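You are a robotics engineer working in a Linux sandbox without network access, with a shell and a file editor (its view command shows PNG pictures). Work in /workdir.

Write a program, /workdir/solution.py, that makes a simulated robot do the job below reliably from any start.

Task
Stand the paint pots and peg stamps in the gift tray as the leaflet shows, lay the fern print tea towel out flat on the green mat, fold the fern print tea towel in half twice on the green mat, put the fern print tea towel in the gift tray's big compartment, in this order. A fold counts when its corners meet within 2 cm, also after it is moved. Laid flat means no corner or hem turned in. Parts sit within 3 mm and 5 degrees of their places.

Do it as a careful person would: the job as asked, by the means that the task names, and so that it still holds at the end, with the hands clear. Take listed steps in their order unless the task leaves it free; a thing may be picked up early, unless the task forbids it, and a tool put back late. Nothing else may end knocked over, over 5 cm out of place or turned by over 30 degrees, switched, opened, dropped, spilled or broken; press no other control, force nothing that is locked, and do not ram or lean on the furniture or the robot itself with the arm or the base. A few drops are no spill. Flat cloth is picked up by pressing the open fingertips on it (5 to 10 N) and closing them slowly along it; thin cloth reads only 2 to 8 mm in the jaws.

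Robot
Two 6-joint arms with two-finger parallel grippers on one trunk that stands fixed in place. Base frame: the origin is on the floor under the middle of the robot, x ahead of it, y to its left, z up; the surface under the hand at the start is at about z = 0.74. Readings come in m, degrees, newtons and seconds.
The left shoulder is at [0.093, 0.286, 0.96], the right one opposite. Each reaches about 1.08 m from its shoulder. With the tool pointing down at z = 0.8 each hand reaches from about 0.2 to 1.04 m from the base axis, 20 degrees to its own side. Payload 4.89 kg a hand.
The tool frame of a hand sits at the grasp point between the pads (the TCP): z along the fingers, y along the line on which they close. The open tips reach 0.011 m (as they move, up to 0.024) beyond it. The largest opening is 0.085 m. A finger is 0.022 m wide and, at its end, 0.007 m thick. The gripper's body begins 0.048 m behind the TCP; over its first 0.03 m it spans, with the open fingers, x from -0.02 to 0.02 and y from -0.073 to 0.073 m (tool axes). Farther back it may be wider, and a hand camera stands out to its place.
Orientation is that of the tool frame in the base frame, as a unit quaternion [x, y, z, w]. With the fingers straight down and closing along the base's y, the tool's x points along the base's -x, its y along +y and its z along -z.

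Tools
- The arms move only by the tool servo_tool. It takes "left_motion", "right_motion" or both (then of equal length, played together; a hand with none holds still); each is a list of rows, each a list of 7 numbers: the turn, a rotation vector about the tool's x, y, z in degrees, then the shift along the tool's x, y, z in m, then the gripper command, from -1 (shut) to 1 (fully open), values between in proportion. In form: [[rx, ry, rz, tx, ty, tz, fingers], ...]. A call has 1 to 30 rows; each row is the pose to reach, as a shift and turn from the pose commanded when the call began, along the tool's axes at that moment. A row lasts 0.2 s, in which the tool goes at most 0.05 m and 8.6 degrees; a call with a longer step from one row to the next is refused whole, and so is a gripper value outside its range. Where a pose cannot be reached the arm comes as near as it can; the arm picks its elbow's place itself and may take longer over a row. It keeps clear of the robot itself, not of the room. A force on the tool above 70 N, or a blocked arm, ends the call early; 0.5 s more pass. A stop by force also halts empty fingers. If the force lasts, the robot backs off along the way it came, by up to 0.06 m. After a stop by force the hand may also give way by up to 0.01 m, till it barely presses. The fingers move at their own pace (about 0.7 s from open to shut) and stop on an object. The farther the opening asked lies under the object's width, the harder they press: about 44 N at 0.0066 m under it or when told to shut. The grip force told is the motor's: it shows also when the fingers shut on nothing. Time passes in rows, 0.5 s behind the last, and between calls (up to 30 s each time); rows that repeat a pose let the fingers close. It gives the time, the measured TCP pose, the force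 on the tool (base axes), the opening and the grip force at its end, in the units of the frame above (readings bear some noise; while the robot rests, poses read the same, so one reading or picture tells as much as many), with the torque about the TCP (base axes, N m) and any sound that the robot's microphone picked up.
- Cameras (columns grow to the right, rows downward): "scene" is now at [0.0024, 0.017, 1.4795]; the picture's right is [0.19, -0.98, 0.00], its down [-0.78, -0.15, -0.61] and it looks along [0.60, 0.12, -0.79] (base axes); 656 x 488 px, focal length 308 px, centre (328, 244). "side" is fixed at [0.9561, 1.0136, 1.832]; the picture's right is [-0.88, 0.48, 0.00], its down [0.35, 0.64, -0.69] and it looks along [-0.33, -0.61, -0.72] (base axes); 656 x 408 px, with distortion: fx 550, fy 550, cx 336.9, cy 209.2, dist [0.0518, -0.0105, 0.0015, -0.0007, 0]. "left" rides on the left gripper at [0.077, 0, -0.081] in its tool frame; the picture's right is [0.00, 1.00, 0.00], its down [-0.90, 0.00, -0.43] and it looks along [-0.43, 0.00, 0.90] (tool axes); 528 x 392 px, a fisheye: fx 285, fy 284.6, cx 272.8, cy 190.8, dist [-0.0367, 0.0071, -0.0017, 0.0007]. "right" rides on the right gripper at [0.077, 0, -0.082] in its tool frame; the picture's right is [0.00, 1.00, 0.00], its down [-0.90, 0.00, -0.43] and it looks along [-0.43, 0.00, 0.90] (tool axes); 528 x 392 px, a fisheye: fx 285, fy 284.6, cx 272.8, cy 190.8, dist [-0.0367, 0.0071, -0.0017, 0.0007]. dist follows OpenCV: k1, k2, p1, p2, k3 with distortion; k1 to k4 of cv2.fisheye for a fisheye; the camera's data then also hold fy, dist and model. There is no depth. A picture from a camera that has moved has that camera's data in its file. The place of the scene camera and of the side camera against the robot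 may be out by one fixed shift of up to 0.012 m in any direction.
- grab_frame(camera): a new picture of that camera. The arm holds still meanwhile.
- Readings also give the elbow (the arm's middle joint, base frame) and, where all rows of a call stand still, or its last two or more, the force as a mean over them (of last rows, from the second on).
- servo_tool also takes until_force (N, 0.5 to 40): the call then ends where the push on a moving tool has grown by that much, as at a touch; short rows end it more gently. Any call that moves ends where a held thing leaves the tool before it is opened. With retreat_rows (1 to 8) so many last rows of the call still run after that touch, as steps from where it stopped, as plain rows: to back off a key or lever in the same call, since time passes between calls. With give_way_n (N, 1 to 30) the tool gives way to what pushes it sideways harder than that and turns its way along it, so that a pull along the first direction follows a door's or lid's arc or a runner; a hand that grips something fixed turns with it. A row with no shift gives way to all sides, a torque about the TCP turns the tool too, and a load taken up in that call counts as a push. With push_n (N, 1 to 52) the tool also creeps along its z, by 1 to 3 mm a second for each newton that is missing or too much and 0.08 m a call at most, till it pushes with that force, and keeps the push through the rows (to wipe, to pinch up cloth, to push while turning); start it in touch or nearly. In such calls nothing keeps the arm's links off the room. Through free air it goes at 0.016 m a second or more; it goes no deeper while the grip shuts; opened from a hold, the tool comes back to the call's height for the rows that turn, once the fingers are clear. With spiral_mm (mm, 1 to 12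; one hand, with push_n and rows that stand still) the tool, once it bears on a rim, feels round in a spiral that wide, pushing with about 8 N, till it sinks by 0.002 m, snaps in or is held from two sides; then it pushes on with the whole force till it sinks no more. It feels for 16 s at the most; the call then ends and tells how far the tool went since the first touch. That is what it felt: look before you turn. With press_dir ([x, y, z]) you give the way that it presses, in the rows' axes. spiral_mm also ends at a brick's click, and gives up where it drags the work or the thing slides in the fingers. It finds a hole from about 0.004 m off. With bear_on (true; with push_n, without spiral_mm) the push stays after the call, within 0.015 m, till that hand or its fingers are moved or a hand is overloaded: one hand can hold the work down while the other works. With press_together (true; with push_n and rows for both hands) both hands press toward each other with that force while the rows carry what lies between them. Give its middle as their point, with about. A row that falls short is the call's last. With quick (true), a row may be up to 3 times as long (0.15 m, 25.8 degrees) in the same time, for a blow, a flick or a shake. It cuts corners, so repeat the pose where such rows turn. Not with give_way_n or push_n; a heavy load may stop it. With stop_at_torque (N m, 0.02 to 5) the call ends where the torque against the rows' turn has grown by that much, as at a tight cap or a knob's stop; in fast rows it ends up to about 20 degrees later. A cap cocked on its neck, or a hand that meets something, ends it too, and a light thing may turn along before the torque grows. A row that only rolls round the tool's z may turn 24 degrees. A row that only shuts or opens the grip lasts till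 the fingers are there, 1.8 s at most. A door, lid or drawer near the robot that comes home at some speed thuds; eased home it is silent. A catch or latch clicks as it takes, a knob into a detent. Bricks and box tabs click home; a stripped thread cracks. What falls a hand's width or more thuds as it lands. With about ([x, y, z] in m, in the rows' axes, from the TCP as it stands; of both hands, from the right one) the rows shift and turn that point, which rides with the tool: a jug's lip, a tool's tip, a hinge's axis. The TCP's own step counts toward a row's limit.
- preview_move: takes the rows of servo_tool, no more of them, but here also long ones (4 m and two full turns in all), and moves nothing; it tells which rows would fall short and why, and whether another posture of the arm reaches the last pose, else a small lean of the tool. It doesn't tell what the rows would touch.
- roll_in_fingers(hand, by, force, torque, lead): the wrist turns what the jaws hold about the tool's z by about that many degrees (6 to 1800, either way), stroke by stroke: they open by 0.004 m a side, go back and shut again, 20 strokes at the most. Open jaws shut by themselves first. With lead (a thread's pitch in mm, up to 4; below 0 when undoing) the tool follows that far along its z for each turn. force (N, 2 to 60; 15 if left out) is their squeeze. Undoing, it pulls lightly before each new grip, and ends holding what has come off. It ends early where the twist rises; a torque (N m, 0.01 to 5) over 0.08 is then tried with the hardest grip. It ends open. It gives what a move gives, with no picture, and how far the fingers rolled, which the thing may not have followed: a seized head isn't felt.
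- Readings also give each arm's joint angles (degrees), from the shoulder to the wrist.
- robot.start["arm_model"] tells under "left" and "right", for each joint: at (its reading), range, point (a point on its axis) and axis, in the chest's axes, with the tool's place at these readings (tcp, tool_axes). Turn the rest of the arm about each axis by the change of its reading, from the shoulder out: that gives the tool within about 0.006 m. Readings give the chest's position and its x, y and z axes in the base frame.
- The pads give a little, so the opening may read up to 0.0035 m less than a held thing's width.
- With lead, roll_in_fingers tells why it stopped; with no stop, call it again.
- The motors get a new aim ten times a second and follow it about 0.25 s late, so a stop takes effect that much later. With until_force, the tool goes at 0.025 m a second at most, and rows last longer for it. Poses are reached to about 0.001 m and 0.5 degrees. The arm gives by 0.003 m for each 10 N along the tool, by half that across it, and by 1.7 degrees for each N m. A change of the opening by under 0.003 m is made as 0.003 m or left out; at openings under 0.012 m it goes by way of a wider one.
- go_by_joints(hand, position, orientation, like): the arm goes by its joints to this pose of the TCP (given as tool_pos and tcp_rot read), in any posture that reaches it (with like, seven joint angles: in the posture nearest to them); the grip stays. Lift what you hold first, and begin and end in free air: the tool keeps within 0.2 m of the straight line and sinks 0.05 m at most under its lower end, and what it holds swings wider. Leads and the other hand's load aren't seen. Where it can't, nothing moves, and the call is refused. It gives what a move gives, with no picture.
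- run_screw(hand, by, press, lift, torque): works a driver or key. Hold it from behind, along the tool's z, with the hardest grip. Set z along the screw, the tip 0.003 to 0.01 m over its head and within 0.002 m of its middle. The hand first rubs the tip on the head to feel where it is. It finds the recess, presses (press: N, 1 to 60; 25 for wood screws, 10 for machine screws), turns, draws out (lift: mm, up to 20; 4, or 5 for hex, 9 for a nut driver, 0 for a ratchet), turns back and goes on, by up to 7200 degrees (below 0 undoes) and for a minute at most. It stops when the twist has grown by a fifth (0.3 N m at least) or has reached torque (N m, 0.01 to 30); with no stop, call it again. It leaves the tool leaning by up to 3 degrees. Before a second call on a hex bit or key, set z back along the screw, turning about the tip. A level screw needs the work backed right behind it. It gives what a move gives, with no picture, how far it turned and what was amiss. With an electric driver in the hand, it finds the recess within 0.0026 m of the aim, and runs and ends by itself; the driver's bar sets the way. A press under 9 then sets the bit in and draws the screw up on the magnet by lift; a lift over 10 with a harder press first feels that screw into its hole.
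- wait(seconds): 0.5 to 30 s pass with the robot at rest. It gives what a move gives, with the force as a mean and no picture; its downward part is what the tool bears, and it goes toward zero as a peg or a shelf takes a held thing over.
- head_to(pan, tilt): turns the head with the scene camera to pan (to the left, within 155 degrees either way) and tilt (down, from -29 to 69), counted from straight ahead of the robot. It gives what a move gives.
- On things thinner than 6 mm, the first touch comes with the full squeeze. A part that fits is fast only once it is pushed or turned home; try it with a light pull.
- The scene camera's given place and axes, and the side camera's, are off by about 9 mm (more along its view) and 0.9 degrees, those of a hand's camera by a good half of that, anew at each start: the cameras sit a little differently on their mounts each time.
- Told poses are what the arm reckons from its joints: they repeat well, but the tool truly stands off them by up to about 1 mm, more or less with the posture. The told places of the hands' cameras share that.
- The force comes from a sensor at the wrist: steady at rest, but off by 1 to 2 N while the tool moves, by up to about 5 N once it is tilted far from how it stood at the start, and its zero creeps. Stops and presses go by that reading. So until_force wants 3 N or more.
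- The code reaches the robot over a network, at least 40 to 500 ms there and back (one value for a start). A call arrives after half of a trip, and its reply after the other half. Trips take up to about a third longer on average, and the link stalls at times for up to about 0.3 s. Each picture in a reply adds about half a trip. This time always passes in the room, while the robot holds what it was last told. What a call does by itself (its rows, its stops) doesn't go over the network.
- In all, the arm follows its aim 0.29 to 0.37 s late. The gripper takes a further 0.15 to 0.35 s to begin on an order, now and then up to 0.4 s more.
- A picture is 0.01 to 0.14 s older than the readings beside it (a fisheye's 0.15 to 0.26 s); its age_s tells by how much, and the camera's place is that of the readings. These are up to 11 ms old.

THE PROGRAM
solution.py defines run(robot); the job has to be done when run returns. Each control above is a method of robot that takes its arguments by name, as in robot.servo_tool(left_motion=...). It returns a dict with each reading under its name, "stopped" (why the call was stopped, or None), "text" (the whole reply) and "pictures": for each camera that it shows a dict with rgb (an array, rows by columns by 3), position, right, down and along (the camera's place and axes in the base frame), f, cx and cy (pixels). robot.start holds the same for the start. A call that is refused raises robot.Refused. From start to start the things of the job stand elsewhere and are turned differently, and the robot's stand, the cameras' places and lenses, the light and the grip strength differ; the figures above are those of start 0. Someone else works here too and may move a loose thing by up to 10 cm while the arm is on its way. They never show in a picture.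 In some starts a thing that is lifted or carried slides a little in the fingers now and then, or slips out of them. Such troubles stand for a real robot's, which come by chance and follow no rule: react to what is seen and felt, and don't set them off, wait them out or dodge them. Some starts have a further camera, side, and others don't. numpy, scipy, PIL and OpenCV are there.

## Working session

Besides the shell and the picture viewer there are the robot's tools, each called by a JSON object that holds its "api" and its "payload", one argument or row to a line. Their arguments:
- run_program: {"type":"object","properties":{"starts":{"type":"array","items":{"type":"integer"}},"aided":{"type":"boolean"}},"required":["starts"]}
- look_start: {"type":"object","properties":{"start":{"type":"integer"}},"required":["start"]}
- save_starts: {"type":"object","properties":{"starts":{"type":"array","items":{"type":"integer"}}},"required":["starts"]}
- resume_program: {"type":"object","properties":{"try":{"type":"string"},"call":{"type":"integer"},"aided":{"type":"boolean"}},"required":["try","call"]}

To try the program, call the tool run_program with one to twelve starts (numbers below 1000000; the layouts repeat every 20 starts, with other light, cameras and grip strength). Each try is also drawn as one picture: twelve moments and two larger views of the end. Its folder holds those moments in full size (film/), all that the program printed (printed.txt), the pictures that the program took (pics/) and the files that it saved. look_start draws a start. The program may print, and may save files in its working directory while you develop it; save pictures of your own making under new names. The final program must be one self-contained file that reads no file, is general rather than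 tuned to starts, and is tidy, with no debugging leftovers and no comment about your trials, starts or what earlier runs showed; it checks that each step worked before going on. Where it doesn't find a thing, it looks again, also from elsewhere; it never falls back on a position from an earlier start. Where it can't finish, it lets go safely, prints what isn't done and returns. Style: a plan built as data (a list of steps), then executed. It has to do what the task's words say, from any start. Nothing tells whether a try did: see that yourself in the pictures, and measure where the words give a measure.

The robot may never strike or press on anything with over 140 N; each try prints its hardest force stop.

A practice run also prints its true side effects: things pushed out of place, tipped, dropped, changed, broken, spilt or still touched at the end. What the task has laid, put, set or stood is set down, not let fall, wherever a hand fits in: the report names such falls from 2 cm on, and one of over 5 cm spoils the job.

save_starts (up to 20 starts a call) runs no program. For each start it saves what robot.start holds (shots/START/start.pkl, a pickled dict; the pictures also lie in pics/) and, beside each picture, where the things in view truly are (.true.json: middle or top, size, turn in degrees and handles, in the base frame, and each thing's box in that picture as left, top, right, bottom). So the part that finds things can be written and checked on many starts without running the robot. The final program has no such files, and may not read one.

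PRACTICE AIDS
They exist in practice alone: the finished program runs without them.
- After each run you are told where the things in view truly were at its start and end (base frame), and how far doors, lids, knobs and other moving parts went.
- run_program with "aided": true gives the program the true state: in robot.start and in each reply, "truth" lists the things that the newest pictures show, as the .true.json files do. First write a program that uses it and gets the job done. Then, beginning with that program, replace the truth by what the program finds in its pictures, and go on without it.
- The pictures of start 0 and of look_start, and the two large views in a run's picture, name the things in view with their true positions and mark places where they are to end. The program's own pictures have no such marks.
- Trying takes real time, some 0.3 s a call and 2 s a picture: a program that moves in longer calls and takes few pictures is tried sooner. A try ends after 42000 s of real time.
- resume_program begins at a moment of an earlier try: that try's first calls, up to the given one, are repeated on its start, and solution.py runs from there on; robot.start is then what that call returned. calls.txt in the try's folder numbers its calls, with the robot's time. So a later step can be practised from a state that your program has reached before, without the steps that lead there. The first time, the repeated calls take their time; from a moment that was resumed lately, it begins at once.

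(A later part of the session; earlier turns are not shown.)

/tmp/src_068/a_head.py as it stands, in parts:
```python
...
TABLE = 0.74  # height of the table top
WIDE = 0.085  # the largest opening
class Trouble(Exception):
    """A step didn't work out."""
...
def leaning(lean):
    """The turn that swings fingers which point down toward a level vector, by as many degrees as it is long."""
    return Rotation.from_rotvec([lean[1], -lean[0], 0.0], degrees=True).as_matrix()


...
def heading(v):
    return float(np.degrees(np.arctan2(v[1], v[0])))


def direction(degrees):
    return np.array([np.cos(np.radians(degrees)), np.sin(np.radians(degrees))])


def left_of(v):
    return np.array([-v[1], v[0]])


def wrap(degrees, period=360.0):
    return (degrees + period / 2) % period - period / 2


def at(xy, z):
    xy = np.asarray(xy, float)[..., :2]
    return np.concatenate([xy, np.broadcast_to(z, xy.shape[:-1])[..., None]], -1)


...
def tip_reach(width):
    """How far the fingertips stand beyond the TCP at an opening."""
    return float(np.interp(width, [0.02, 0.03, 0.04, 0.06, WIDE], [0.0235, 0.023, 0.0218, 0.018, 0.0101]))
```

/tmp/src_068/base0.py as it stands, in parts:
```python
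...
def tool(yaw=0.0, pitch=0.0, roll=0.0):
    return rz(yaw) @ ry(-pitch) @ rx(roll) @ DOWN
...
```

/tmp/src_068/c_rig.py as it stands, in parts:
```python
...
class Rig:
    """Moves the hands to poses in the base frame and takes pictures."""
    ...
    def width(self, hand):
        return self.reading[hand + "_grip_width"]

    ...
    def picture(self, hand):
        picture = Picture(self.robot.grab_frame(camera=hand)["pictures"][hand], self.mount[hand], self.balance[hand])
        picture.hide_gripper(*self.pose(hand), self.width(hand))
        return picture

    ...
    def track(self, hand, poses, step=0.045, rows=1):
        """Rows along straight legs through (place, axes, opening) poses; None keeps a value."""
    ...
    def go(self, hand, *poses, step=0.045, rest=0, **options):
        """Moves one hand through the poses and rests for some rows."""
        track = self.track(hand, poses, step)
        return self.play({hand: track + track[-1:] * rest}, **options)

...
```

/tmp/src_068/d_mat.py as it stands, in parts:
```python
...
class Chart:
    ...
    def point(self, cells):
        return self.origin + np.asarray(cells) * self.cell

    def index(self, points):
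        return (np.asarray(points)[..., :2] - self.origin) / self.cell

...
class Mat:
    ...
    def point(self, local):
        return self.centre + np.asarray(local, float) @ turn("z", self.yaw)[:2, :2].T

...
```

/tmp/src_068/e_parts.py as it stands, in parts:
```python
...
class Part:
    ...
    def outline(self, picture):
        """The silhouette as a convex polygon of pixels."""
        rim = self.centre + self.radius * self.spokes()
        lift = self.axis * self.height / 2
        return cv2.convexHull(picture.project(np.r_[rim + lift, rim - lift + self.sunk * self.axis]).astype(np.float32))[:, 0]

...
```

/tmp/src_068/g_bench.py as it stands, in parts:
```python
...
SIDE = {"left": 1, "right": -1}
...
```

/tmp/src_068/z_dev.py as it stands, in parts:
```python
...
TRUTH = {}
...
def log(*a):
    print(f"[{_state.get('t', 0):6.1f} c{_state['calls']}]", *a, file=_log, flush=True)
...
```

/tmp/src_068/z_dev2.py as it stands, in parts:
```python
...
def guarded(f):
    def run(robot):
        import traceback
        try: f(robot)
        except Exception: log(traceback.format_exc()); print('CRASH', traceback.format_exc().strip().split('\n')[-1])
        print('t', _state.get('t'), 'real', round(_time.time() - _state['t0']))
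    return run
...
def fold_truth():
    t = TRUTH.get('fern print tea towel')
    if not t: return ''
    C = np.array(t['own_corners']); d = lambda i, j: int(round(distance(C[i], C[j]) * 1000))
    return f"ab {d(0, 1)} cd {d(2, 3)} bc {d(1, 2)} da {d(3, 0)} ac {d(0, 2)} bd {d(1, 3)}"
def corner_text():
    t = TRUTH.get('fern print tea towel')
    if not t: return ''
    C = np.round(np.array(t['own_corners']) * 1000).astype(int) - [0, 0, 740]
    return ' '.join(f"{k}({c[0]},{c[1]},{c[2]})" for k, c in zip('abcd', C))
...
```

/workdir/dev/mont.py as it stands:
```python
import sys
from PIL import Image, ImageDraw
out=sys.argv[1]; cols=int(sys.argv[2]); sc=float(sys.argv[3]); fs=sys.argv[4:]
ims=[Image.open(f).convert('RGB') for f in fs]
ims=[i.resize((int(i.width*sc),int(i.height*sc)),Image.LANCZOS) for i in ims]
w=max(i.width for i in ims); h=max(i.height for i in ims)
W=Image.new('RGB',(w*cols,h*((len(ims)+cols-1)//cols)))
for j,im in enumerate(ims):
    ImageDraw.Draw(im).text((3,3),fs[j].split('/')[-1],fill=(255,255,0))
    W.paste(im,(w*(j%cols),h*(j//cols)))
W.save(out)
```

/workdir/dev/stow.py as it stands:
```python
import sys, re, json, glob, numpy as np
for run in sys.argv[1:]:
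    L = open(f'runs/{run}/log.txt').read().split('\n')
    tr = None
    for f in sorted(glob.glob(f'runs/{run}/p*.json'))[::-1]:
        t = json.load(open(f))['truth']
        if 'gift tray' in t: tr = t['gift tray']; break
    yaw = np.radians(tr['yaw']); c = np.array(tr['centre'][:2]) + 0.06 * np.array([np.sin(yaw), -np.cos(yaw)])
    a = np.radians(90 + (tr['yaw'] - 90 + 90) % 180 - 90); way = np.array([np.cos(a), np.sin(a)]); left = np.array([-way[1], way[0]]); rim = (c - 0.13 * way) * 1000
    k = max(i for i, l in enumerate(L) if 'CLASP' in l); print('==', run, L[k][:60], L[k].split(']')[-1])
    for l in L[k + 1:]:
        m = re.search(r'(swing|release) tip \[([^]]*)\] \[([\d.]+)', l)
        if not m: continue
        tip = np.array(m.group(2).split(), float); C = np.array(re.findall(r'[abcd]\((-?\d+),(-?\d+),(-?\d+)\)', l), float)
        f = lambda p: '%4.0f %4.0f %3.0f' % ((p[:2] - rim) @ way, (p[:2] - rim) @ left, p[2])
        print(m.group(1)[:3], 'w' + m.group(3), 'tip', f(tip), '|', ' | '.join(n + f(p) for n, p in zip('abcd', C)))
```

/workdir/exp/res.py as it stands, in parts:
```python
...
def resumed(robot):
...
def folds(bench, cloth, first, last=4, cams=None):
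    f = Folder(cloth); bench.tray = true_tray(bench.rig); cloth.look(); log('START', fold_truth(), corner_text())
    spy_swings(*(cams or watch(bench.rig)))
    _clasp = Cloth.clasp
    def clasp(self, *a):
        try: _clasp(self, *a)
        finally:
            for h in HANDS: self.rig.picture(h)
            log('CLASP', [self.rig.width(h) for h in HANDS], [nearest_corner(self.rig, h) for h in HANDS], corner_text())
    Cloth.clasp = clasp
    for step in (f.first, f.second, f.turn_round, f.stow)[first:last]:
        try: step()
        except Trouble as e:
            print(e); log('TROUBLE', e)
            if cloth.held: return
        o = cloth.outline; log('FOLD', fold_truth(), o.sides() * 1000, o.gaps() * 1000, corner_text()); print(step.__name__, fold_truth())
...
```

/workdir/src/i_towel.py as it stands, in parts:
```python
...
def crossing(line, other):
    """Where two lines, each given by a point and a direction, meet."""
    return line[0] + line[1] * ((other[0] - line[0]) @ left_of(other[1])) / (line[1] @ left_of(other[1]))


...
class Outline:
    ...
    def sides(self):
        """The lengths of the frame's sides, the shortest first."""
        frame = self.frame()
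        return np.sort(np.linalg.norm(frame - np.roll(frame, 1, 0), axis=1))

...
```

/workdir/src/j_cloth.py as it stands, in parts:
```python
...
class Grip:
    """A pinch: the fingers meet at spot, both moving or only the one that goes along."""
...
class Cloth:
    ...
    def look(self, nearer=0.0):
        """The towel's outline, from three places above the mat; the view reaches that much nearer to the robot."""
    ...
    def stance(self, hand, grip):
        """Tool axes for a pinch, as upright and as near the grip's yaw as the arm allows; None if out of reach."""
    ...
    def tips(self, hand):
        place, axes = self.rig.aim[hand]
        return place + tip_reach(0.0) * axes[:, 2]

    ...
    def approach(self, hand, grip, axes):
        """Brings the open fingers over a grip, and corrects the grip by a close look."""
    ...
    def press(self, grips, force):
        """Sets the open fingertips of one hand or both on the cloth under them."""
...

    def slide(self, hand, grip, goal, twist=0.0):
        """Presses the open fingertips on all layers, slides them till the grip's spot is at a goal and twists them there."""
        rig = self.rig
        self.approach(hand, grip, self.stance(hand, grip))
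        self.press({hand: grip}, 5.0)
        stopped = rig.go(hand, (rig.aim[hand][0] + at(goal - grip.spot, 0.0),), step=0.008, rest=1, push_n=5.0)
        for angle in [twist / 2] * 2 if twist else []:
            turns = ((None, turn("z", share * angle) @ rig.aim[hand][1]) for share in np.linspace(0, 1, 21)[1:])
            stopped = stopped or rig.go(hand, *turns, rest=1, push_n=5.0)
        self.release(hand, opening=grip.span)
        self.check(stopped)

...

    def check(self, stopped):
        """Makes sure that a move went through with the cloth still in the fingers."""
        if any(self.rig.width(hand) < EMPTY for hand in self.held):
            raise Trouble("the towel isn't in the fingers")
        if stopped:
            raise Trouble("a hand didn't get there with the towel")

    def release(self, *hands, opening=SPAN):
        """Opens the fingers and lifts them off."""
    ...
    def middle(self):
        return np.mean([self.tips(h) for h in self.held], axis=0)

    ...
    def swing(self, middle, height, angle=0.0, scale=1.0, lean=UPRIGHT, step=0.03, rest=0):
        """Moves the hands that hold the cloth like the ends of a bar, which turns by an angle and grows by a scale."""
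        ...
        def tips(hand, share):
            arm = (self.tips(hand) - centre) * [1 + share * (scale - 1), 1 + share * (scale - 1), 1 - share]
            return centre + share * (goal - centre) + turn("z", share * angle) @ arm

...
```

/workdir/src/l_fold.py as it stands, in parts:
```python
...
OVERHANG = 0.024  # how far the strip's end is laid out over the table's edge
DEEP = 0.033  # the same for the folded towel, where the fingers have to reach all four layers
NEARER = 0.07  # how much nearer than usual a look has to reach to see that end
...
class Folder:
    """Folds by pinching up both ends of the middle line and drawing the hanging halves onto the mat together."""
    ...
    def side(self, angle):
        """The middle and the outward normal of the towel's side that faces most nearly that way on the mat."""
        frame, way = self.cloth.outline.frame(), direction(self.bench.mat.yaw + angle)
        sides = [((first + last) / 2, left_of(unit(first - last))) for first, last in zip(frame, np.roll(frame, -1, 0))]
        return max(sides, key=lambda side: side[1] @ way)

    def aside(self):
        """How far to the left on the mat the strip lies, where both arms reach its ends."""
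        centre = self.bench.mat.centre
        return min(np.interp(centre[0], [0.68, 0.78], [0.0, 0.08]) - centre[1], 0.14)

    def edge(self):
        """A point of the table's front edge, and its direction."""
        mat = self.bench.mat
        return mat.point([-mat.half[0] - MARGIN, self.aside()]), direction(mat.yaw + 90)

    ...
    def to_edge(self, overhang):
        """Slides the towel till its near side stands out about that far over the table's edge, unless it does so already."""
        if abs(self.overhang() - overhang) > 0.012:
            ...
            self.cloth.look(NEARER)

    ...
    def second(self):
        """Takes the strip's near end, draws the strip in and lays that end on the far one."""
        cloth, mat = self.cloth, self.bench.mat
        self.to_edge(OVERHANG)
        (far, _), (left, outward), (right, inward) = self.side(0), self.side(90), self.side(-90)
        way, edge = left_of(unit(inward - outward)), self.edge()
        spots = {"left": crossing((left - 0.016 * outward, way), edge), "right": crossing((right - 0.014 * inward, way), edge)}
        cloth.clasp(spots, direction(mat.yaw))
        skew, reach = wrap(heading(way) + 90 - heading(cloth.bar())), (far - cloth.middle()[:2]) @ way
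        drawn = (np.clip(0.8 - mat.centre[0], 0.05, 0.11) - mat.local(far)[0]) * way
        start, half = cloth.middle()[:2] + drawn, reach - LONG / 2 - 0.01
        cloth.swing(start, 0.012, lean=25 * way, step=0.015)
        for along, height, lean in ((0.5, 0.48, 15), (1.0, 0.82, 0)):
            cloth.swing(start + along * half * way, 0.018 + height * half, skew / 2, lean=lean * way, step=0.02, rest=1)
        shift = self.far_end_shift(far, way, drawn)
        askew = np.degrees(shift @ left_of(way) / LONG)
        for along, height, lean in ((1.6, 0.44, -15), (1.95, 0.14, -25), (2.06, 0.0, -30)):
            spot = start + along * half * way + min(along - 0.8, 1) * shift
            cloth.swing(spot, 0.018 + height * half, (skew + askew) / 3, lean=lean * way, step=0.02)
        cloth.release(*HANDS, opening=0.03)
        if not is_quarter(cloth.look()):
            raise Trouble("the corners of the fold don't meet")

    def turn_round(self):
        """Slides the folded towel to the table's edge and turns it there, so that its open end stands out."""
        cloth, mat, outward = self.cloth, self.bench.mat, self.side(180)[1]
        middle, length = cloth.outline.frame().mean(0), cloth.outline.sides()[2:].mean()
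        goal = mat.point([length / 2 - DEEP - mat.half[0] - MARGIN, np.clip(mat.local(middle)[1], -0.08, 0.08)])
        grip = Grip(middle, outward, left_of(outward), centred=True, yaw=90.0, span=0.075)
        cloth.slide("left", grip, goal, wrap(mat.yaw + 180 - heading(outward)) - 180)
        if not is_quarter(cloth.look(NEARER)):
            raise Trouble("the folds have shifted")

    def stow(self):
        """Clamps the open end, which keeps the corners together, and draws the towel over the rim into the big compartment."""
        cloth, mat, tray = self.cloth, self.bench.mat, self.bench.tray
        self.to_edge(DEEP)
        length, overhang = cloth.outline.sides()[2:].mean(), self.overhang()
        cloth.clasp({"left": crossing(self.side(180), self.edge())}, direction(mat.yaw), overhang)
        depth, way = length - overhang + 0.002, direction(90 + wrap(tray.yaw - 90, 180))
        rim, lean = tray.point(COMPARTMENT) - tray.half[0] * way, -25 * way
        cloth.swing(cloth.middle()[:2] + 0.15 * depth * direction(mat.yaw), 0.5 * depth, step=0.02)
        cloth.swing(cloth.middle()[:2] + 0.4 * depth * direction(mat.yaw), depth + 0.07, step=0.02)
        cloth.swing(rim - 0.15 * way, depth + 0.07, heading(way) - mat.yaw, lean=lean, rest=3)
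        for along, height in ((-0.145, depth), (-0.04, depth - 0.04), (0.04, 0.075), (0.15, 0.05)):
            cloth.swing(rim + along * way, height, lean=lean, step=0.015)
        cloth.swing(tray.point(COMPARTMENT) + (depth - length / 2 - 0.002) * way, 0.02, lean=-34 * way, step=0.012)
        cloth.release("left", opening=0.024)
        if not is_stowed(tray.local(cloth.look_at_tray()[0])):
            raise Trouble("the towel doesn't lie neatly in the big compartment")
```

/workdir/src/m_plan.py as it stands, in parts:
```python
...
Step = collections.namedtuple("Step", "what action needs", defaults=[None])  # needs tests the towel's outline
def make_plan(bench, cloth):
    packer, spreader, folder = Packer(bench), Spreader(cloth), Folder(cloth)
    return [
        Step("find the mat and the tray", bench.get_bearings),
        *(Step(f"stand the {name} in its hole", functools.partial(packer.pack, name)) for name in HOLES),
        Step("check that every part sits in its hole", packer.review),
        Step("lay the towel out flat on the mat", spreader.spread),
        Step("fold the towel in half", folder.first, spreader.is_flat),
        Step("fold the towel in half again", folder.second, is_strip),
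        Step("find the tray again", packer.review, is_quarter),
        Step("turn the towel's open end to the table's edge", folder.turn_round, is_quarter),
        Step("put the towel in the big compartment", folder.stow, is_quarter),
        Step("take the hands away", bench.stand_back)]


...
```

```bash
cd /workdir && cd runs/069_start64 && python ../../dev/mont.py ../../dev/m.png 3 1.0 o01.png o02.png p008_left.png p010_left.png && python - <<'EOF'
import cv2, numpy as np
a=cv2.imread('/workdir/dev/m.png'); print(a.shape)
ims=[cv2.imread(f's{k:02d}.png') for k in (3,5,10,11)]; print(ims[0].shape)
EOF
```

```text
(842, 1650, 3)
(408, 656, 3)
```

View /workdir/dev/m.png

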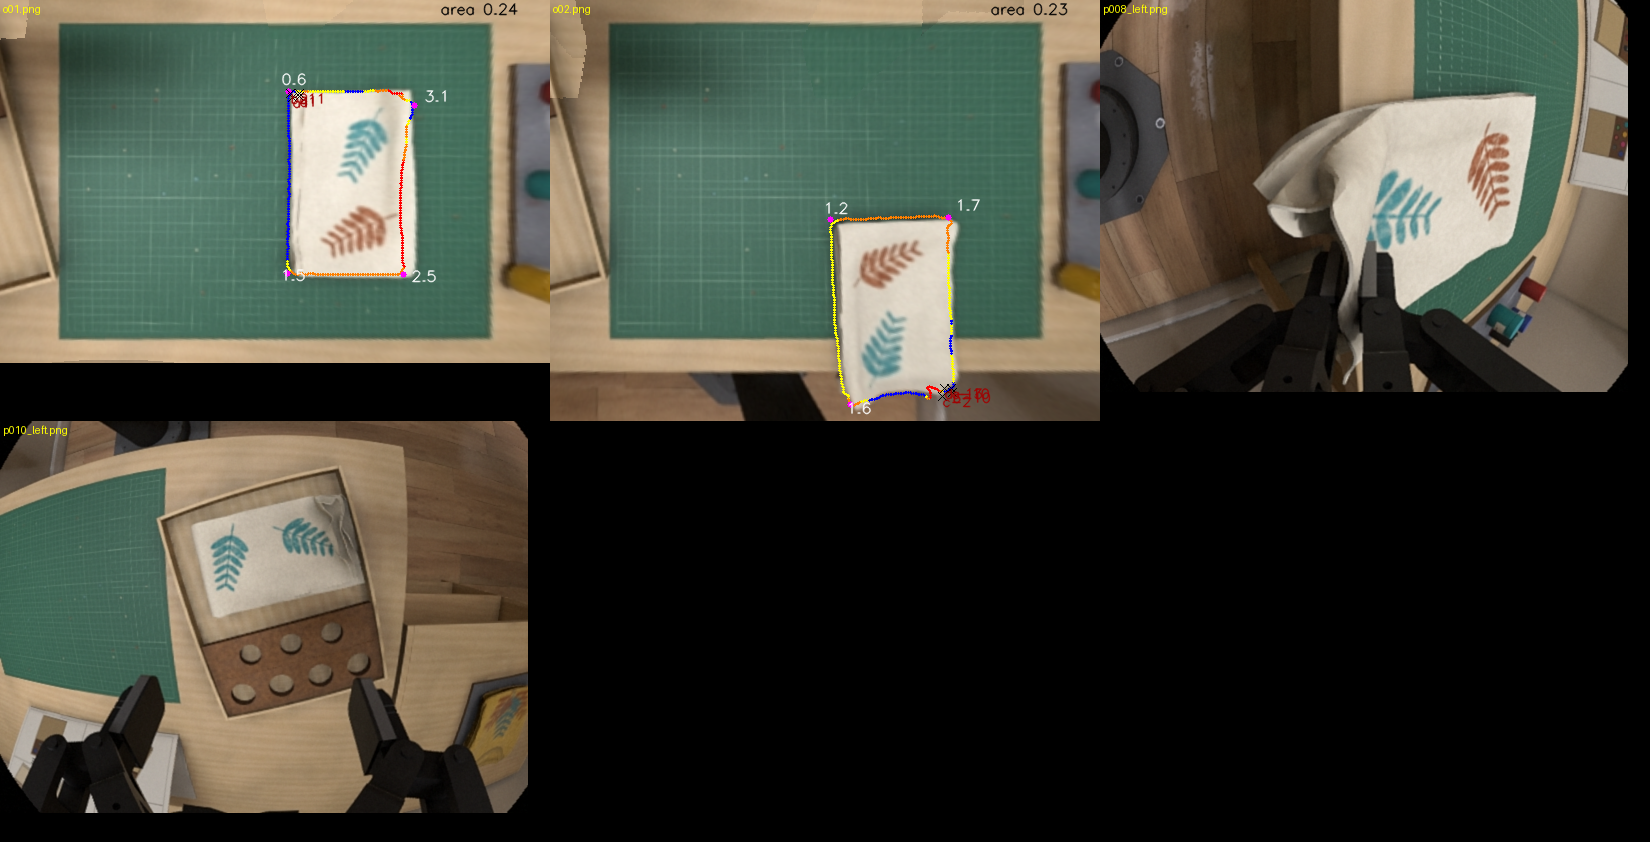

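```bash
cd /workdir && sed -i 's/(depth - length \/ 2 - 0.002) \* way, 0.02, lean=-34/(depth - length \/ 2 - 0.02) * way, 0.02, lean=-34/; s/(0.04, 0.075), (0.15, 0.05)):/(0.04, 0.075), (0.14, 0.045)):/' src/l_fold.py && ./build.sh exp/res.py
```

```text
ATTR? outline min 554
2381 solution.py
```

{"api": "resume_program", "payload": {
  "try": "068_start64",
  "call": 263,
  "aided": true
}}

```text
start 64: the program ran to its end; ended at 523 s after 51 calls; force stops 0; side effects: none; picture: runs/070_start64/film.png
truly, at the start (base frame, m): gift tray middle [0.587, 0.496, 0.754], turned -75.0 degrees; teal fabric paint pot middle [0.572, -0.236, 0.771], turned -7.0 degrees; yellow fabric paint pot middle [0.462, -0.217, 0.771], turned -4.0 degrees; pink fabric paint pot middle [0.615, -0.414, 0.758], turned -3.0 degrees; blue fabric paint pot middle [0.68, -0.33, 0.771], turned -90.0 degrees; green peg stamp middle [0.564, -0.349, 0.771], turned -86.0 degrees; red peg stamp middle [0.68, -0.25, 0.771], turned 130.0 degrees; black peg stamp middle [0.611, -0.308, 0.771], turned -166.0 degrees; fern print tea towel middle [0.616, 0.024, 0.76], its own corners [[0.723, 0.07, 0.748], [0.658, -0.019, 0.741], [0.546, -0.062, 0.741], [0.553, 0.159, 0.741]], 24% lying open; green mat top [0.575, 0.07, 0.74], turned -90.0 degrees; gift tray's big compartment top [0.529, 0.48, 0.745], turned -75.0 degrees; small parts board middle [0.585, -0.29, 0.744], turned -90.0 degrees
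truly, at the end (base frame, m): gift tray middle [0.587, 0.496, 0.754], turned -75.0 degrees; teal fabric paint pot middle [0.572, -0.236, 0.771], turned -7.0 degrees; yellow fabric paint pot middle [0.462, -0.217, 0.771], turned -4.0 degrees; pink fabric paint pot middle [0.615, -0.414, 0.758], turned -3.0 degrees; blue fabric paint pot middle [0.68, -0.33, 0.771], turned -90.0 degrees; green peg stamp middle [0.564, -0.349, 0.771], turned -86.0 degrees; red peg stamp middle [0.68, -0.25, 0.771], turned 130.0 degrees; black peg stamp middle [0.611, -0.308, 0.771], turned -166.0 degrees; fern print tea towel middle [0.535, 0.481, 0.75], its own corners [[0.576, 0.595, 0.758], [0.575, 0.603, 0.757], [0.564, 0.602, 0.746], [0.571, 0.588, 0.765]], 24% lying open; green mat top [0.575, 0.07, 0.74], turned -90.0 degrees; gift tray's big compartment top [0.529, 0.48, 0.745], turned -75.0 degrees; small parts board middle [0.585, -0.29, 0.744], turned -90.0 degrees
the folds have shifted
turn_round ab 5 cd 21 bc 16 da 11 ac 18 bd 13
stow ab 8 cd 25 bc 16 da 11 ac 18 bd 17
t 522.6 real 438
```

```bash
cd /workdir; python dev/stow.py 070_start64; grep "END" runs/070_start64/log.txt; cd runs/070_start64 && python - <<'EOF'
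import cv2, numpy as np
ims=[cv2.imread(f's{k:02d}.png') for k in (3,5,8,9,10,11)]
t=[cv2.resize(i[60:330,130:490],None,fx=1.5,fy=1.5,interpolation=cv2.INTER_CUBIC) for i in ims]
p=cv2.resize(cv2.imread('p010_left.png')[20:290,100:460],None,fx=1.5,fy=1.5,interpolation=cv2.INTER_CUBIC)
t[2]=t[3];t[3]=t[4];t[4]=t[5];t[5]=p
cv2.imwrite('/workdir/dev/m.png',np.vstack([np.hstack(t[:3]),np.hstack(t[3:])]))
EOF
```

```text
== 070_start64 [ 494.6 c30] CLASP [0.0053, 0.0295] ['a [-44, -32, 6]', 'c [  a(323,-39,-17) b(311,-43,-12) c(309,-56,17) d(335,-39,-26)
swi w4.5 tip -288  275  92 | a-309  322  93 | b-311  323 100 | c-348  305 124 | d-304  319  77
swi w4.5 tip -308  202 260 | a-326  251 270 | b-327  252 276 | c-370  228 293 | d-314  245 250
swi w4.5 tip -150   -0 260 | a-185  -34 275 | b-183  -39 279 | c-100  -49 280 | d-190  -29 261
swi w4.5 tip -145    0 190 | a-180  -34 205 | b-179  -38 209 | c -97  -51 212 | d-185  -29 191
swi w4.5 tip  -40   -0 150 | a -74  -34 167 | b -73  -41 167 | c   5  -55 172 | d -80  -27 152
swi w4.5 tip   40    0  75 | a   5  -37  97 | b   9  -49 102 | c  72  -63 102 | d  -1  -25  78
swi w4.5 tip  140   -0  45 | a 106  -38  71 | b 112  -53  78 | c 168  -65  72 | d  99  -23  49
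swi w4.5 tip  193   -0  20 | a 162  -37  49 | b 186  -61  62 | c 226  -64  42 | d 154  -25  29
rel w24.5 tip  232    0  78 | a 228  -75  18 | b 236  -76  17 | c 238  -65   6 | d 223  -68  25
[ 522.6 c51] END mid [1.  5.9] z [13, 12, 1, 20] top 0.788 ab 8 cd 25 bc 16 da 11 ac 18 bd 17
```

View /workdir/dev/m.png

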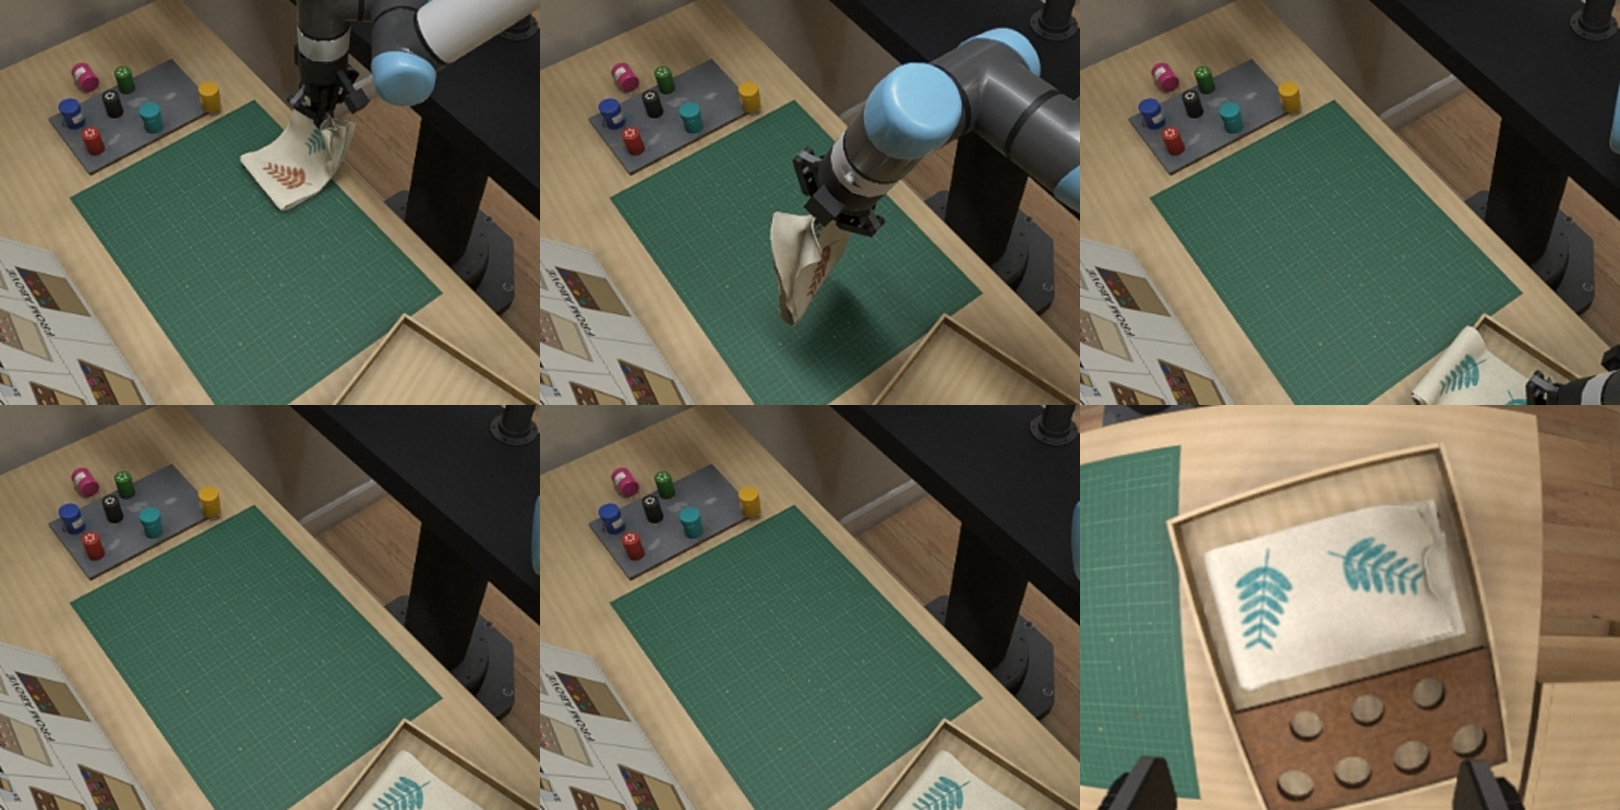

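```bash
cd /workdir && python dev/stow.py 068_start61 068_start66 068_start63 | grep -v "tip -14[05]\|tip  *-\?40 " | cut -c1-150; grep "CLASP" -B3 runs/068_start{61,66,63,67,70}/log.txt | grep "release\|CLASP" | sed 's/.*start//; s/\[[^]]*\]//g' | cut -c1-140 | awk 'NR%1==0' | tail -20
```

```text
== 068_start61 [ 685.0 c394] CLASP [0.0035, 0.0297] ['c [70, 130, 104]', 'c  a(724,134,5) b(713,133,4) c(709,131,8) d(723,130,1)
swi w3.5 tip -137  150  89 | a -82    5   5 | b -81   16   4 | c -83   19   8 | d -86    6   1
swi w3.5 tip -147   76 255 | a -74   70  63 | b -79   72  81 | c -79   60  87 | d -79   83  63
swi w3.3 tip -150   -0 255 | a-154   72  63 | b-150   66  81 | c-141   62  84 | d-173   69  68
swi w3.3 tip  150    0  50 | a -14   77  19 | b   6   68  30 | c   7   71  22 | d -17   73  27
swi w3.3 tip  204   -0  20 | a  19   76   6 | b  38   64   8 | c  44   67   6 | d  18   73  10
rel w24.4 tip  233   -0  83 | a  19   76   6 | b  38   64   8 | c  44   67   6 | d  18   73  10
== 068_start66 [ 491.6 c272] CLASP [0.0131, 0.0304] ['d [67, 132, 107]', 'c  a(719,144,4) b(720,141,5) c(721,138,8) d(713,143,1)
swi w12.0 tip -281  137  92 | a-192   16   3 | b-195   14   4 | c-197   12   7 | d-194   21   1
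swi w12.0 tip -270   64 254 | a-197   68  68 | b-189   53  87 | c-191   44  87 | d-202   80  69
swi w8.4 tip -150    0 254 | a-150   61  66 | b-120   66  79 | c-105   60  85 | d-165   61  74
swi w8.4 tip  150   -0  50 | a  -7   71  42 | b  10   90  32 | c  11   94  21 | d   1   68  40
swi w8.4 tip  203   -0  20 | a  16   65   8 | b  35   86  12 | c  48   94  18 | d  26   61  12
rel w24.3 tip  233   -0  83 | a  16   65   8 | b  35   86  12 | c  48   94  18 | d  25   62  11
== 068_start63 [ 523.1 c293] CLASP [0.0065, 0.0295] ['c [65, 140, 106]', 'c  a(722,143,2) b(720,148,2) c(719,142,7) d(719,144,1)
swi w4.5 tip -239  236  91 | a-145  125   2 | b-139  129   1 | c-146  128   7 | d-144  129   1
swi w4.5 tip -223  165 253 | a-156  180  68 | b-156  168  70 | c-153  157  77 | d-159  183  70
swi w4.5 tip -150   -0 253 | a-157   64  70 | b-147   59  69 | c-135   50  73 | d-160   63  73
swi w4.5 tip  150   -0  50 | a   2   77  40 | b   2   75  37 | c   6   78  28 | d  -1   71  42
swi w4.5 tip  202    0  20 | a  25   72  11 | b  26   71   9 | c  32   74   6 | d  24   68  12
rel w24.5 tip  232    0  83 | a  24   73  11 | b  25   71   9 | c  32   74   6 | d  24   68  12
61/log.txt: CLASP  ', 'c '] a(953,121,7) b(531,121,24) c(529,113,25) d(951,116,1)
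61/log.txt- s29 release tip   a(723,134,2) b(722,134,4) c(722,128,8) d(723,130,1)
61/log.txt: CLASP  ', 'c '] a(724,134,5) b(713,133,4) c(709,131,8) d(723,130,1)
66/log.txt: CLASP  ', 'c '] a(963,108,7) b(535,133,16) c(533,126,17) d(959,105,1)
66/log.txt- s27 release tip   a(726,144,4) b(727,142,4) c(729,138,8) d(720,143,1)
66/log.txt: CLASP  ', 'c '] a(719,144,4) b(720,141,5) c(721,138,8) d(713,143,1)
63/log.txt: CLASP  ', 'c '] a(955,130,4) b(532,140,21) c(529,132,22) d(951,132,3)
63/log.txt- s27 release tip   a(724,143,2) b(721,149,1) c(724,141,8) d(721,145,1)
63/log.txt: CLASP  ', 'c '] a(722,143,2) b(720,148,2) c(719,142,7) d(719,144,1)
67/log.txt: CLASP  ', 'b '] a(853,60,9) b(429,55,24) c(429,71,19) d(856,55,1)
67/log.txt- s31 release tip   a(619,74,3) b(627,64,1) c(621,77,8) d(624,65,1)
67/log.txt: CLASP  ', 'b '] a(609,72,3) b(616,61,2) c(611,75,8) d(614,63,1)
70/log.txt: CLASP  ', 'a '] a(379,52,24) b(803,54,1) c(801,63,1) d(379,57,25)
70/log.txt- s31 release tip   a(578,63,11) b(572,70,1) c(572,77,2) d(579,67,3)
70/log.txt: CLASP  ', 'a '] a(575,62,12) b(570,70,1) c(570,77,2) d(576,66,3)
```

```bash
cd /workdir && cp -r src /tmp/src_070 && python - <<'EOF'
p='src/j_cloth.py'; s=open(p).read()
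a=s.index('    def slide(self'); b=s.index('    def check(self')
s=s[:a]+'''    def slide(self, hand, grip, goal):
        """Presses the open fingertips on all layers, and slides them along the mat till the grip's spot is at a goal."""
        rig = self.rig
        self.approach(hand, grip, self.stance(hand, grip))
        self.press({hand: grip}, 5.0)
        rig.go(hand, (rig.aim[hand][0] + at(goal - grip.spot, 0.0),), step=0.008, rest=1, push_n=5.0)
        self.release(hand, opening=grip.span)

    def clasp(self, spots, way, overhang, bite):
        """Takes the end that stands out over the table's edge by its faces: the lower fingers swing it up, then the upper ones shut."""
        rig, tracks = self.rig, {}
        arc = [overhang * direction(angle) - bite * direction(52) for angle in (-35, 0, 25, 45)]
        for hand, spot in spots.items():
            grip = Grip(spot, way, way, True, heading(way) - 90 * SIDE[hand])
            axes = leaning(38 * way) @ tool(grip.yaw)
            under = -axes[:, 1] * np.sign(axes[2, 1])

            def jaw(out, height, opening=0.07):
                """The pose with the lower pad's tip that far outside the edge, and that high."""
                return at(spot - out * way, TABLE + height) - under * opening / 2 - tip_reach(opening) * axes[:, 2], axes, opening

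            if rig.go(hand, jaw(overhang + 0.006, 0.1)):
                raise Trouble("a hand doesn't get to the towel")
            poses = [jaw(overhang + 0.011, arc[0][1]), *(jaw(*tip) for tip in arc)]
            for wider, opening in ((0.07, 0.05), (0.05, 0.03), (0.03, 0.012), (0.012, 0.0)):
                poses += [jaw(*arc[-1], wider)[:2] + (opening,), jaw(*arc[-1], max(opening, 0.003))[:2] + (opening,)]
            tracks[hand] = rig.track(hand, poses, step=0.02) + poses[-1:] * 2
            self.held[hand] = grip
        self.check(rig.play(tracks))

'''+s[b:]
open(p,'w').write(s)
p='src/l_fold.py'; s=open(p).read()
s=s.replace('''DEEP = 0.033  # the same for the folded towel, where the fingers have to reach all four layers''','''DEEP = 0.052  # the same for the second crease, which is thicker
BITE = 0.032  # how much of that goes between the fingers, so that they reach the inner layers too''')
s=s.replace("cloth.clasp(spots, direction(mat.yaw))","cloth.clasp(spots, direction(mat.yaw), OVERHANG, OVERHANG - 0.005)")
a=s.index('    def turn_round(self'); b=s.index('    def stow(self')
s=s[:a]+s[b:]
a=s.index('    def stow(self'); b=s.index('        rim, lean =')
s=s[:a]+'''    def stow(self):
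        """Slides the second crease over the table's edge, takes it and draws the towel over the rim into the big compartment."""
        cloth, mat, tray = self.cloth, self.bench.mat, self.bench.tray
        length = cloth.outline.sides()[2:].mean()
        self.to_edge(DEEP)
        cloth.clasp({"left": crossing(self.side(180), self.edge())}, direction(mat.yaw), DEEP, BITE)
        depth, way = length - BITE, direction(90 + wrap(tray.yaw - 90, 180))
'''+s[b:]
s=s.replace("(depth - length / 2 - 0.02) * way, 0.02, lean=-34 * way","(depth - length / 2 - 0.002) * way, 0.02, lean=lean")
open(p,'w').write(s)
p='src/m_plan.py'; s=open(p).read()
s=s.replace('''        Step("turn the towel's open end to the table's edge", folder.turn_round, is_quarter),
''','')
open(p,'w').write(s)
p='exp/r16.py'; s=open(p).read()
s=s.replace("(f.first, f.second, f.turn_round, f.stow)","(f.first, f.second, f.stow)")
open(p,'w').write(s)
open('exp/r19.py','w').write('''_state['cap'] = 1100
def cycle(bench, cloth, f, deep, bite):
    rig, mat = bench.rig, bench.mat; way = direction(mat.yaw)
    length = cloth.outline.sides()[2:].mean(); log('CYCLE', deep, bite, fold_truth(), corner_text(), cloth.outline.sides() * 1000)
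    near, outward = f.side(180); inset = deep + 0.016
    cloth.slide('left', Grip(near - inset * outward, left_of(outward), -outward, centred=True, span=0.075), f.edge()[0] + 0.016 * way)
    rig.picture('left'); log('  slid', corner_text())
    _play = Rig.play
    def play(self, tracks, **k):
        if len(tracks['left']) > 12 and tracks['left'][-1][2] == 0.0:
            t = tracks['left']; _play(self, {'left': t[:-10]}); self.picture('left'); log('  lifted', corner_text()); tracks = {'left': t[-10:]}
        return _play(self, tracks, **k)
    Rig.play = play
    try: cloth.clasp({'left': f.edge()[0]}, way, deep, bite)
    finally: Rig.play = _play
    rig.picture('left'); log('  shut', rig.width('left'), corner_text()); depth = length - bite
    cloth.swing(cloth.middle()[:2] + 0.15 * depth * way, 0.5 * depth, step=0.02)
    cloth.swing(cloth.middle()[:2] + 0.4 * depth * way, depth + 0.07, step=0.02, rest=3); rig.picture('left')
    C = np.array(TRUTH['fern print tea towel']['own_corners']); L = np.linalg.norm(C - cloth.tips('left'), axis=1) * 1000
    log('  hangs', rig.width('left'), L.round(), fold_truth()); print('hangs', deep, bite, rig.width('left'), L.round())
    y = f.aside()
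    for x, h in ((0.09, depth + 0.03), (0.08, depth - 0.005), (0.0, depth - 0.04), (-0.08, 0.075), (-0.12, 0.03), (-0.13, 0.016)):
        cloth.swing(mat.point([x, y]), h, lean=25 * way * (h < 0.1), step=0.015)
    cloth.release('left', opening=0.024); cloth.look(); log('  laid', fold_truth(), corner_text()); print('laid', fold_truth())
def run_(robot):
    name, bench, rig, cloth = resumed(robot); f = Folder(cloth); cloth.look()
    for deep, bite in PLAN: cycle(bench, cloth, f, deep, bite)
PLAN = [(0.052, 0.032)] * 2
run = guarded(run_)
''')
EOF
cat /tmp/res_head.py exp/r16.py exp/r19.py > exp/res.py; ./build.sh exp/res.py
```

```text
ATTR? outline min 554
2391 solution.py
```

{"api": "resume_program", "payload": {
  "try": "068_start64",
  "call": 263,
  "aided": true
}}

```text
start 64: the program ran to its end; ended at 572 s after 70 calls; force stops 0; side effects: none; picture: runs/071_start64/film.png
truly, at the start (base frame, m): gift tray middle [0.587, 0.496, 0.754], turned -75.0 degrees; teal fabric paint pot middle [0.572, -0.236, 0.771], turned -7.0 degrees; yellow fabric paint pot middle [0.462, -0.217, 0.771], turned -4.0 degrees; pink fabric paint pot middle [0.615, -0.414, 0.758], turned -3.0 degrees; blue fabric paint pot middle [0.68, -0.33, 0.771], turned -90.0 degrees; green peg stamp middle [0.564, -0.349, 0.771], turned -86.0 degrees; red peg stamp middle [0.68, -0.25, 0.771], turned 130.0 degrees; black peg stamp middle [0.611, -0.308, 0.771], turned -166.0 degrees; fern print tea towel middle [0.616, 0.024, 0.76], its own corners [[0.723, 0.07, 0.748], [0.658, -0.019, 0.741], [0.546, -0.062, 0.741], [0.553, 0.159, 0.741]], 24% lying open; green mat top [0.575, 0.07, 0.74], turned -90.0 degrees; gift tray's big compartment top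 [0.529, 0.48, 0.745], turned -75.0 degrees; small parts board middle [0.585, -0.29, 0.744], turned -90.0 degrees
truly, at the end (base frame, m): gift tray middle [0.587, 0.496, 0.754], turned -75.0 degrees; teal fabric paint pot middle [0.572, -0.236, 0.771], turned -7.0 degrees; yellow fabric paint pot middle [0.462, -0.217, 0.771], turned -4.0 degrees; pink fabric paint pot middle [0.615, -0.414, 0.758], turned -3.0 degrees; blue fabric paint pot middle [0.68, -0.33, 0.771], turned -90.0 degrees; green peg stamp middle [0.564, -0.349, 0.771], turned -86.0 degrees; red peg stamp middle [0.68, -0.25, 0.771], turned 130.0 degrees; black peg stamp middle [0.611, -0.308, 0.771], turned -166.0 degrees; fern print tea towel middle [0.51, 0.001, 0.749], its own corners [[0.617, 0.066, 0.741], [0.584, 0.083, 0.741], [0.569, 0.09, 0.745], [0.652, 0.029, 0.741]], 26% lying open; green mat top [0.575, 0.07, 0.74], turned -90.0 degrees; gift tray's big compartment top [0.529, 0.48, 0.745], turned -75.0 degrees; small parts board middle [0.585, -0.29, 0.744], turned -90.0 degrees; gift set leaflet middle [0.93, 0.107, 0.873], turned -89.0 degrees
hangs 0.052 0.032 0.004 [186. 188. 176. 210.]
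laid ab 2 cd 44 bc 17 da 28 ac 17 bd 29
hangs 0.052 0.032 0.0035 [186. 161. 148. 230.]
laid ab 37 cd 103 bc 17 da 51 ac 54 bd 87
t 571.2 real 671
```

```bash
cd /workdir; grep -v "pic p\|shift\|stop:\| area " runs/071_start64/log.txt | cut -c1-200; cd runs/071_start64; python ../../dev/mont.py ../../dev/m.png 4 0.75 p005_left.png p006_left.png p007_left.png p008_left.png p013_left.png p014_left.png p015_left.png p016_left.png
```

```text
[ 440.0 c0] resumed 068_start64:263 440.0 {}
[ 446.7 c6] CYCLE 0.052 0.032 ab 6 cd 11 bc 14 da 8 ac 14 bd 12 a(676,49,1) b(681,52,2) c(681,41,11) d(677,41,1) [133.1 145.4 212.8 224.1]
[ 461.8 c15]   slid a(508,55,1) b(512,57,1) c(510,47,12) d(508,46,1)
[ 470.3 c18]   lifted a(499,55,1) b(501,57,2) c(477,66,5) d(500,46,1)
[ 474.3 c20]   shut 0.004 a(499,55,1) b(501,57,2) c(478,67,5) d(500,46,1)
[ 479.7 c23]   hangs 0.004 [186. 188. 176. 210.] ab 14 cd 47 bc 20 da 33 ac 24 bd 28
[ 505.5 c38]   laid ab 2 cd 44 bc 17 da 28 ac 17 bd 29 a(614,61,1) b(615,63,1) c(601,71,6) d(632,40,1)
[ 505.5 c38] CYCLE 0.052 0.032 ab 2 cd 44 bc 17 da 28 ac 17 bd 29 a(614,61,1) b(615,63,1) c(601,71,6) d(632,40,1) [129.3 166.6 206.5 219.4]
[ 519.8 c47]   slid a(496,74,1) b(498,76,1) c(484,84,6) d(514,52,1)
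[ 527.8 c50]   lifted a(481,72,1) b(477,75,1) c(456,86,2) d(500,50,2)
[ 541.2 c52]   shut 0.0035 a(480,73,1) b(475,75,2) c(453,87,2) d(500,51,2)
[ 546.6 c55]   hangs 0.0035 [186. 161. 148. 230.] ab 32 cd 98 bc 21 da 54 ac 53 bd 80
[ 571.2 c70]   laid ab 37 cd 103 bc 17 da 51 ac 54 bd 87 a(617,66,1) b(584,83,1) c(569,90,5) d(652,29,1)
```

View /workdir/dev/m.png

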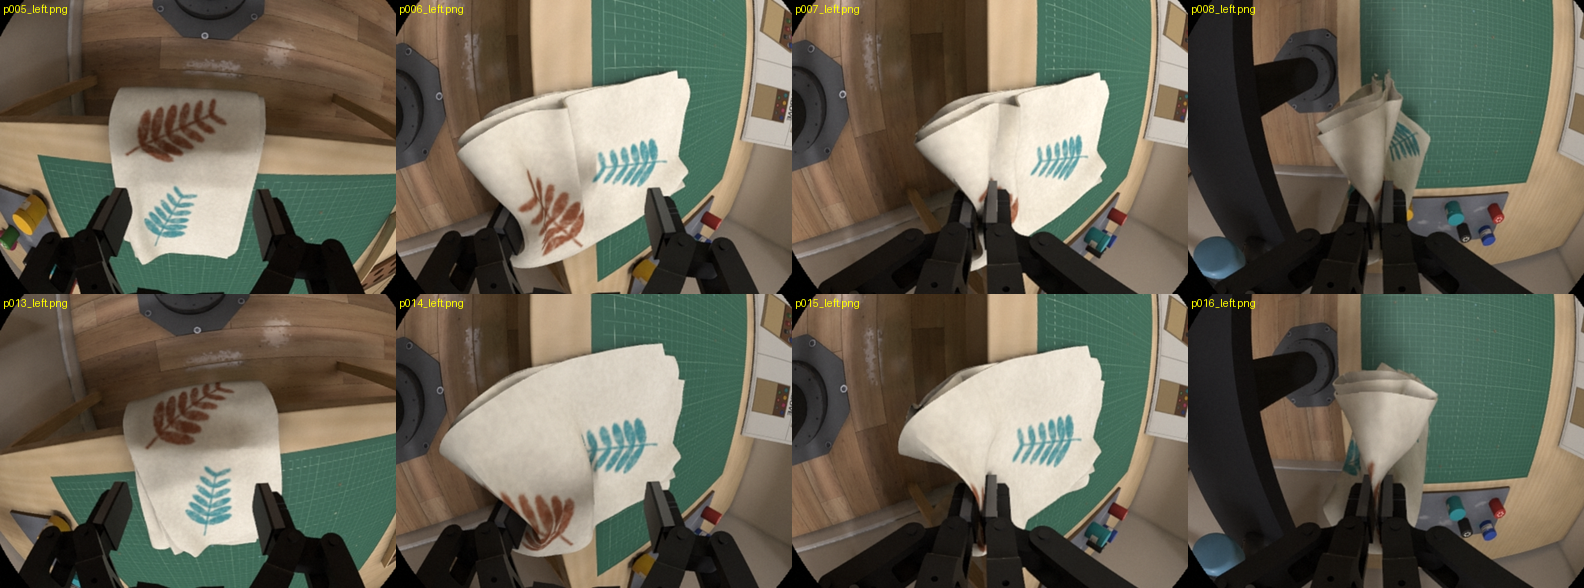

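```bash
cd /workdir && python - <<'EOF'
p='src/j_cloth.py'; s=open(p).read()
s=s.replace('''        arc = [overhang * direction(angle) - bite * direction(52) for angle in (-35, 0, 25, 45)]
''','''        arc = [np.maximum(overhang * direction(angle) - bite * direction(52), -dip) for angle in (-20, 0, 25, 45)]
''').replace("def clasp(self, spots, way, overhang, bite):","def clasp(self, spots, way, overhang, bite, dip):")
s=s.replace("def jaw(out, height, opening=0.07):","def jaw(out, height, opening=WIDE):")
s=s.replace("poses = [jaw(overhang + 0.011, arc[0][1]),","poses = [jaw(overhang + 0.011, -dip),")
s=s.replace("((0.07, 0.05), (0.05, 0.03), (0.03, 0.012), (0.012, 0.0))","((WIDE, 0.068), (0.068, 0.05), (0.05, 0.03), (0.03, 0.012), (0.012, 0.0))")
open(p,'w').write(s)
p='exp/r19.py'; s=open(p).read()
s=s.replace("t[:-10]","t[:-12]").replace("t[-10:]","t[-12:]").replace("way, deep, bite)\n    finally","way, deep, bite, 0.02)\n    finally").replace("PLAN = [(0.052, 0.032)] * 2","PLAN = [(0.038, 0.03)] * 2")
s=s.replace("_play(self, {'left': t[:-12]}); self.picture('left'); log('  lifted', corner_text());","_play(self, {'left': t[:7]}); self.picture('left'); log('  dipped', len(t), corner_text()); _play(self, {'left': t[7:-12]}); self.picture('left'); log('  lifted', corner_text());")
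open(p,'w').write(s)
EOF
cat /tmp/res_head.py exp/r16.py exp/r19.py > exp/res.py; ./build.sh exp/res.py
```

```text
ATTR? outline min 554
2391 solution.py
```

{"api": "resume_program", "payload": {
  "try": "068_start64",
  "call": 263,
  "aided": true
}}

```text
start 64: the program ran to its end; ended at 567 s after 74 calls; force stops 0; side effects: none; picture: runs/072_start64/film.png
truly, at the start (base frame, m): gift tray middle [0.587, 0.496, 0.754], turned -75.0 degrees; teal fabric paint pot middle [0.572, -0.236, 0.771], turned -7.0 degrees; yellow fabric paint pot middle [0.462, -0.217, 0.771], turned -4.0 degrees; pink fabric paint pot middle [0.615, -0.414, 0.758], turned -3.0 degrees; blue fabric paint pot middle [0.68, -0.33, 0.771], turned -90.0 degrees; green peg stamp middle [0.564, -0.349, 0.771], turned -86.0 degrees; red peg stamp middle [0.68, -0.25, 0.771], turned 130.0 degrees; black peg stamp middle [0.611, -0.308, 0.771], turned -166.0 degrees; fern print tea towel middle [0.616, 0.024, 0.76], its own corners [[0.723, 0.07, 0.748], [0.658, -0.019, 0.741], [0.546, -0.062, 0.741], [0.553, 0.159, 0.741]], 24% lying open; green mat top [0.575, 0.07, 0.74], turned -90.0 degrees; gift tray's big compartment top [0.529, 0.48, 0.745], turned -75.0 degrees; small parts board middle [0.585, -0.29, 0.744], turned -90.0 degrees
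truly, at the end (base frame, m): gift tray middle [0.587, 0.496, 0.754], turned -75.0 degrees; teal fabric paint pot middle [0.572, -0.236, 0.771], turned -7.0 degrees; yellow fabric paint pot middle [0.462, -0.217, 0.771], turned -4.0 degrees; pink fabric paint pot middle [0.615, -0.414, 0.758], turned -3.0 degrees; blue fabric paint pot middle [0.68, -0.33, 0.771], turned -90.0 degrees; green peg stamp middle [0.564, -0.349, 0.771], turned -86.0 degrees; red peg stamp middle [0.68, -0.25, 0.771], turned 130.0 degrees; black peg stamp middle [0.611, -0.308, 0.771], turned -166.0 degrees; fern print tea towel middle [0.532, 0.0, 0.748], its own corners [[0.592, 0.079, 0.744], [0.614, 0.072, 0.751], [0.61, 0.074, 0.755], [0.582, 0.072, 0.742]], 20% lying open; green mat top [0.575, 0.07, 0.74], turned -90.0 degrees; gift tray's big compartment top [0.529, 0.48, 0.745], turned -75.0 degrees; small parts board middle [0.585, -0.29, 0.744], turned -90.0 degrees; gift set leaflet middle [0.93, 0.107, 0.873], turned -89.0 degrees
hangs 0.038 0.03 0.0045 [180. 184. 177. 179.]
laid ab 11 cd 18 bc 12 da 7 ac 15 bd 17
hangs 0.038 0.03 0.0035 [244. 190. 184. 241.]
laid ab 24 cd 31 bc 6 da 12 ac 22 bd 33
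t 566.7 real 617
```

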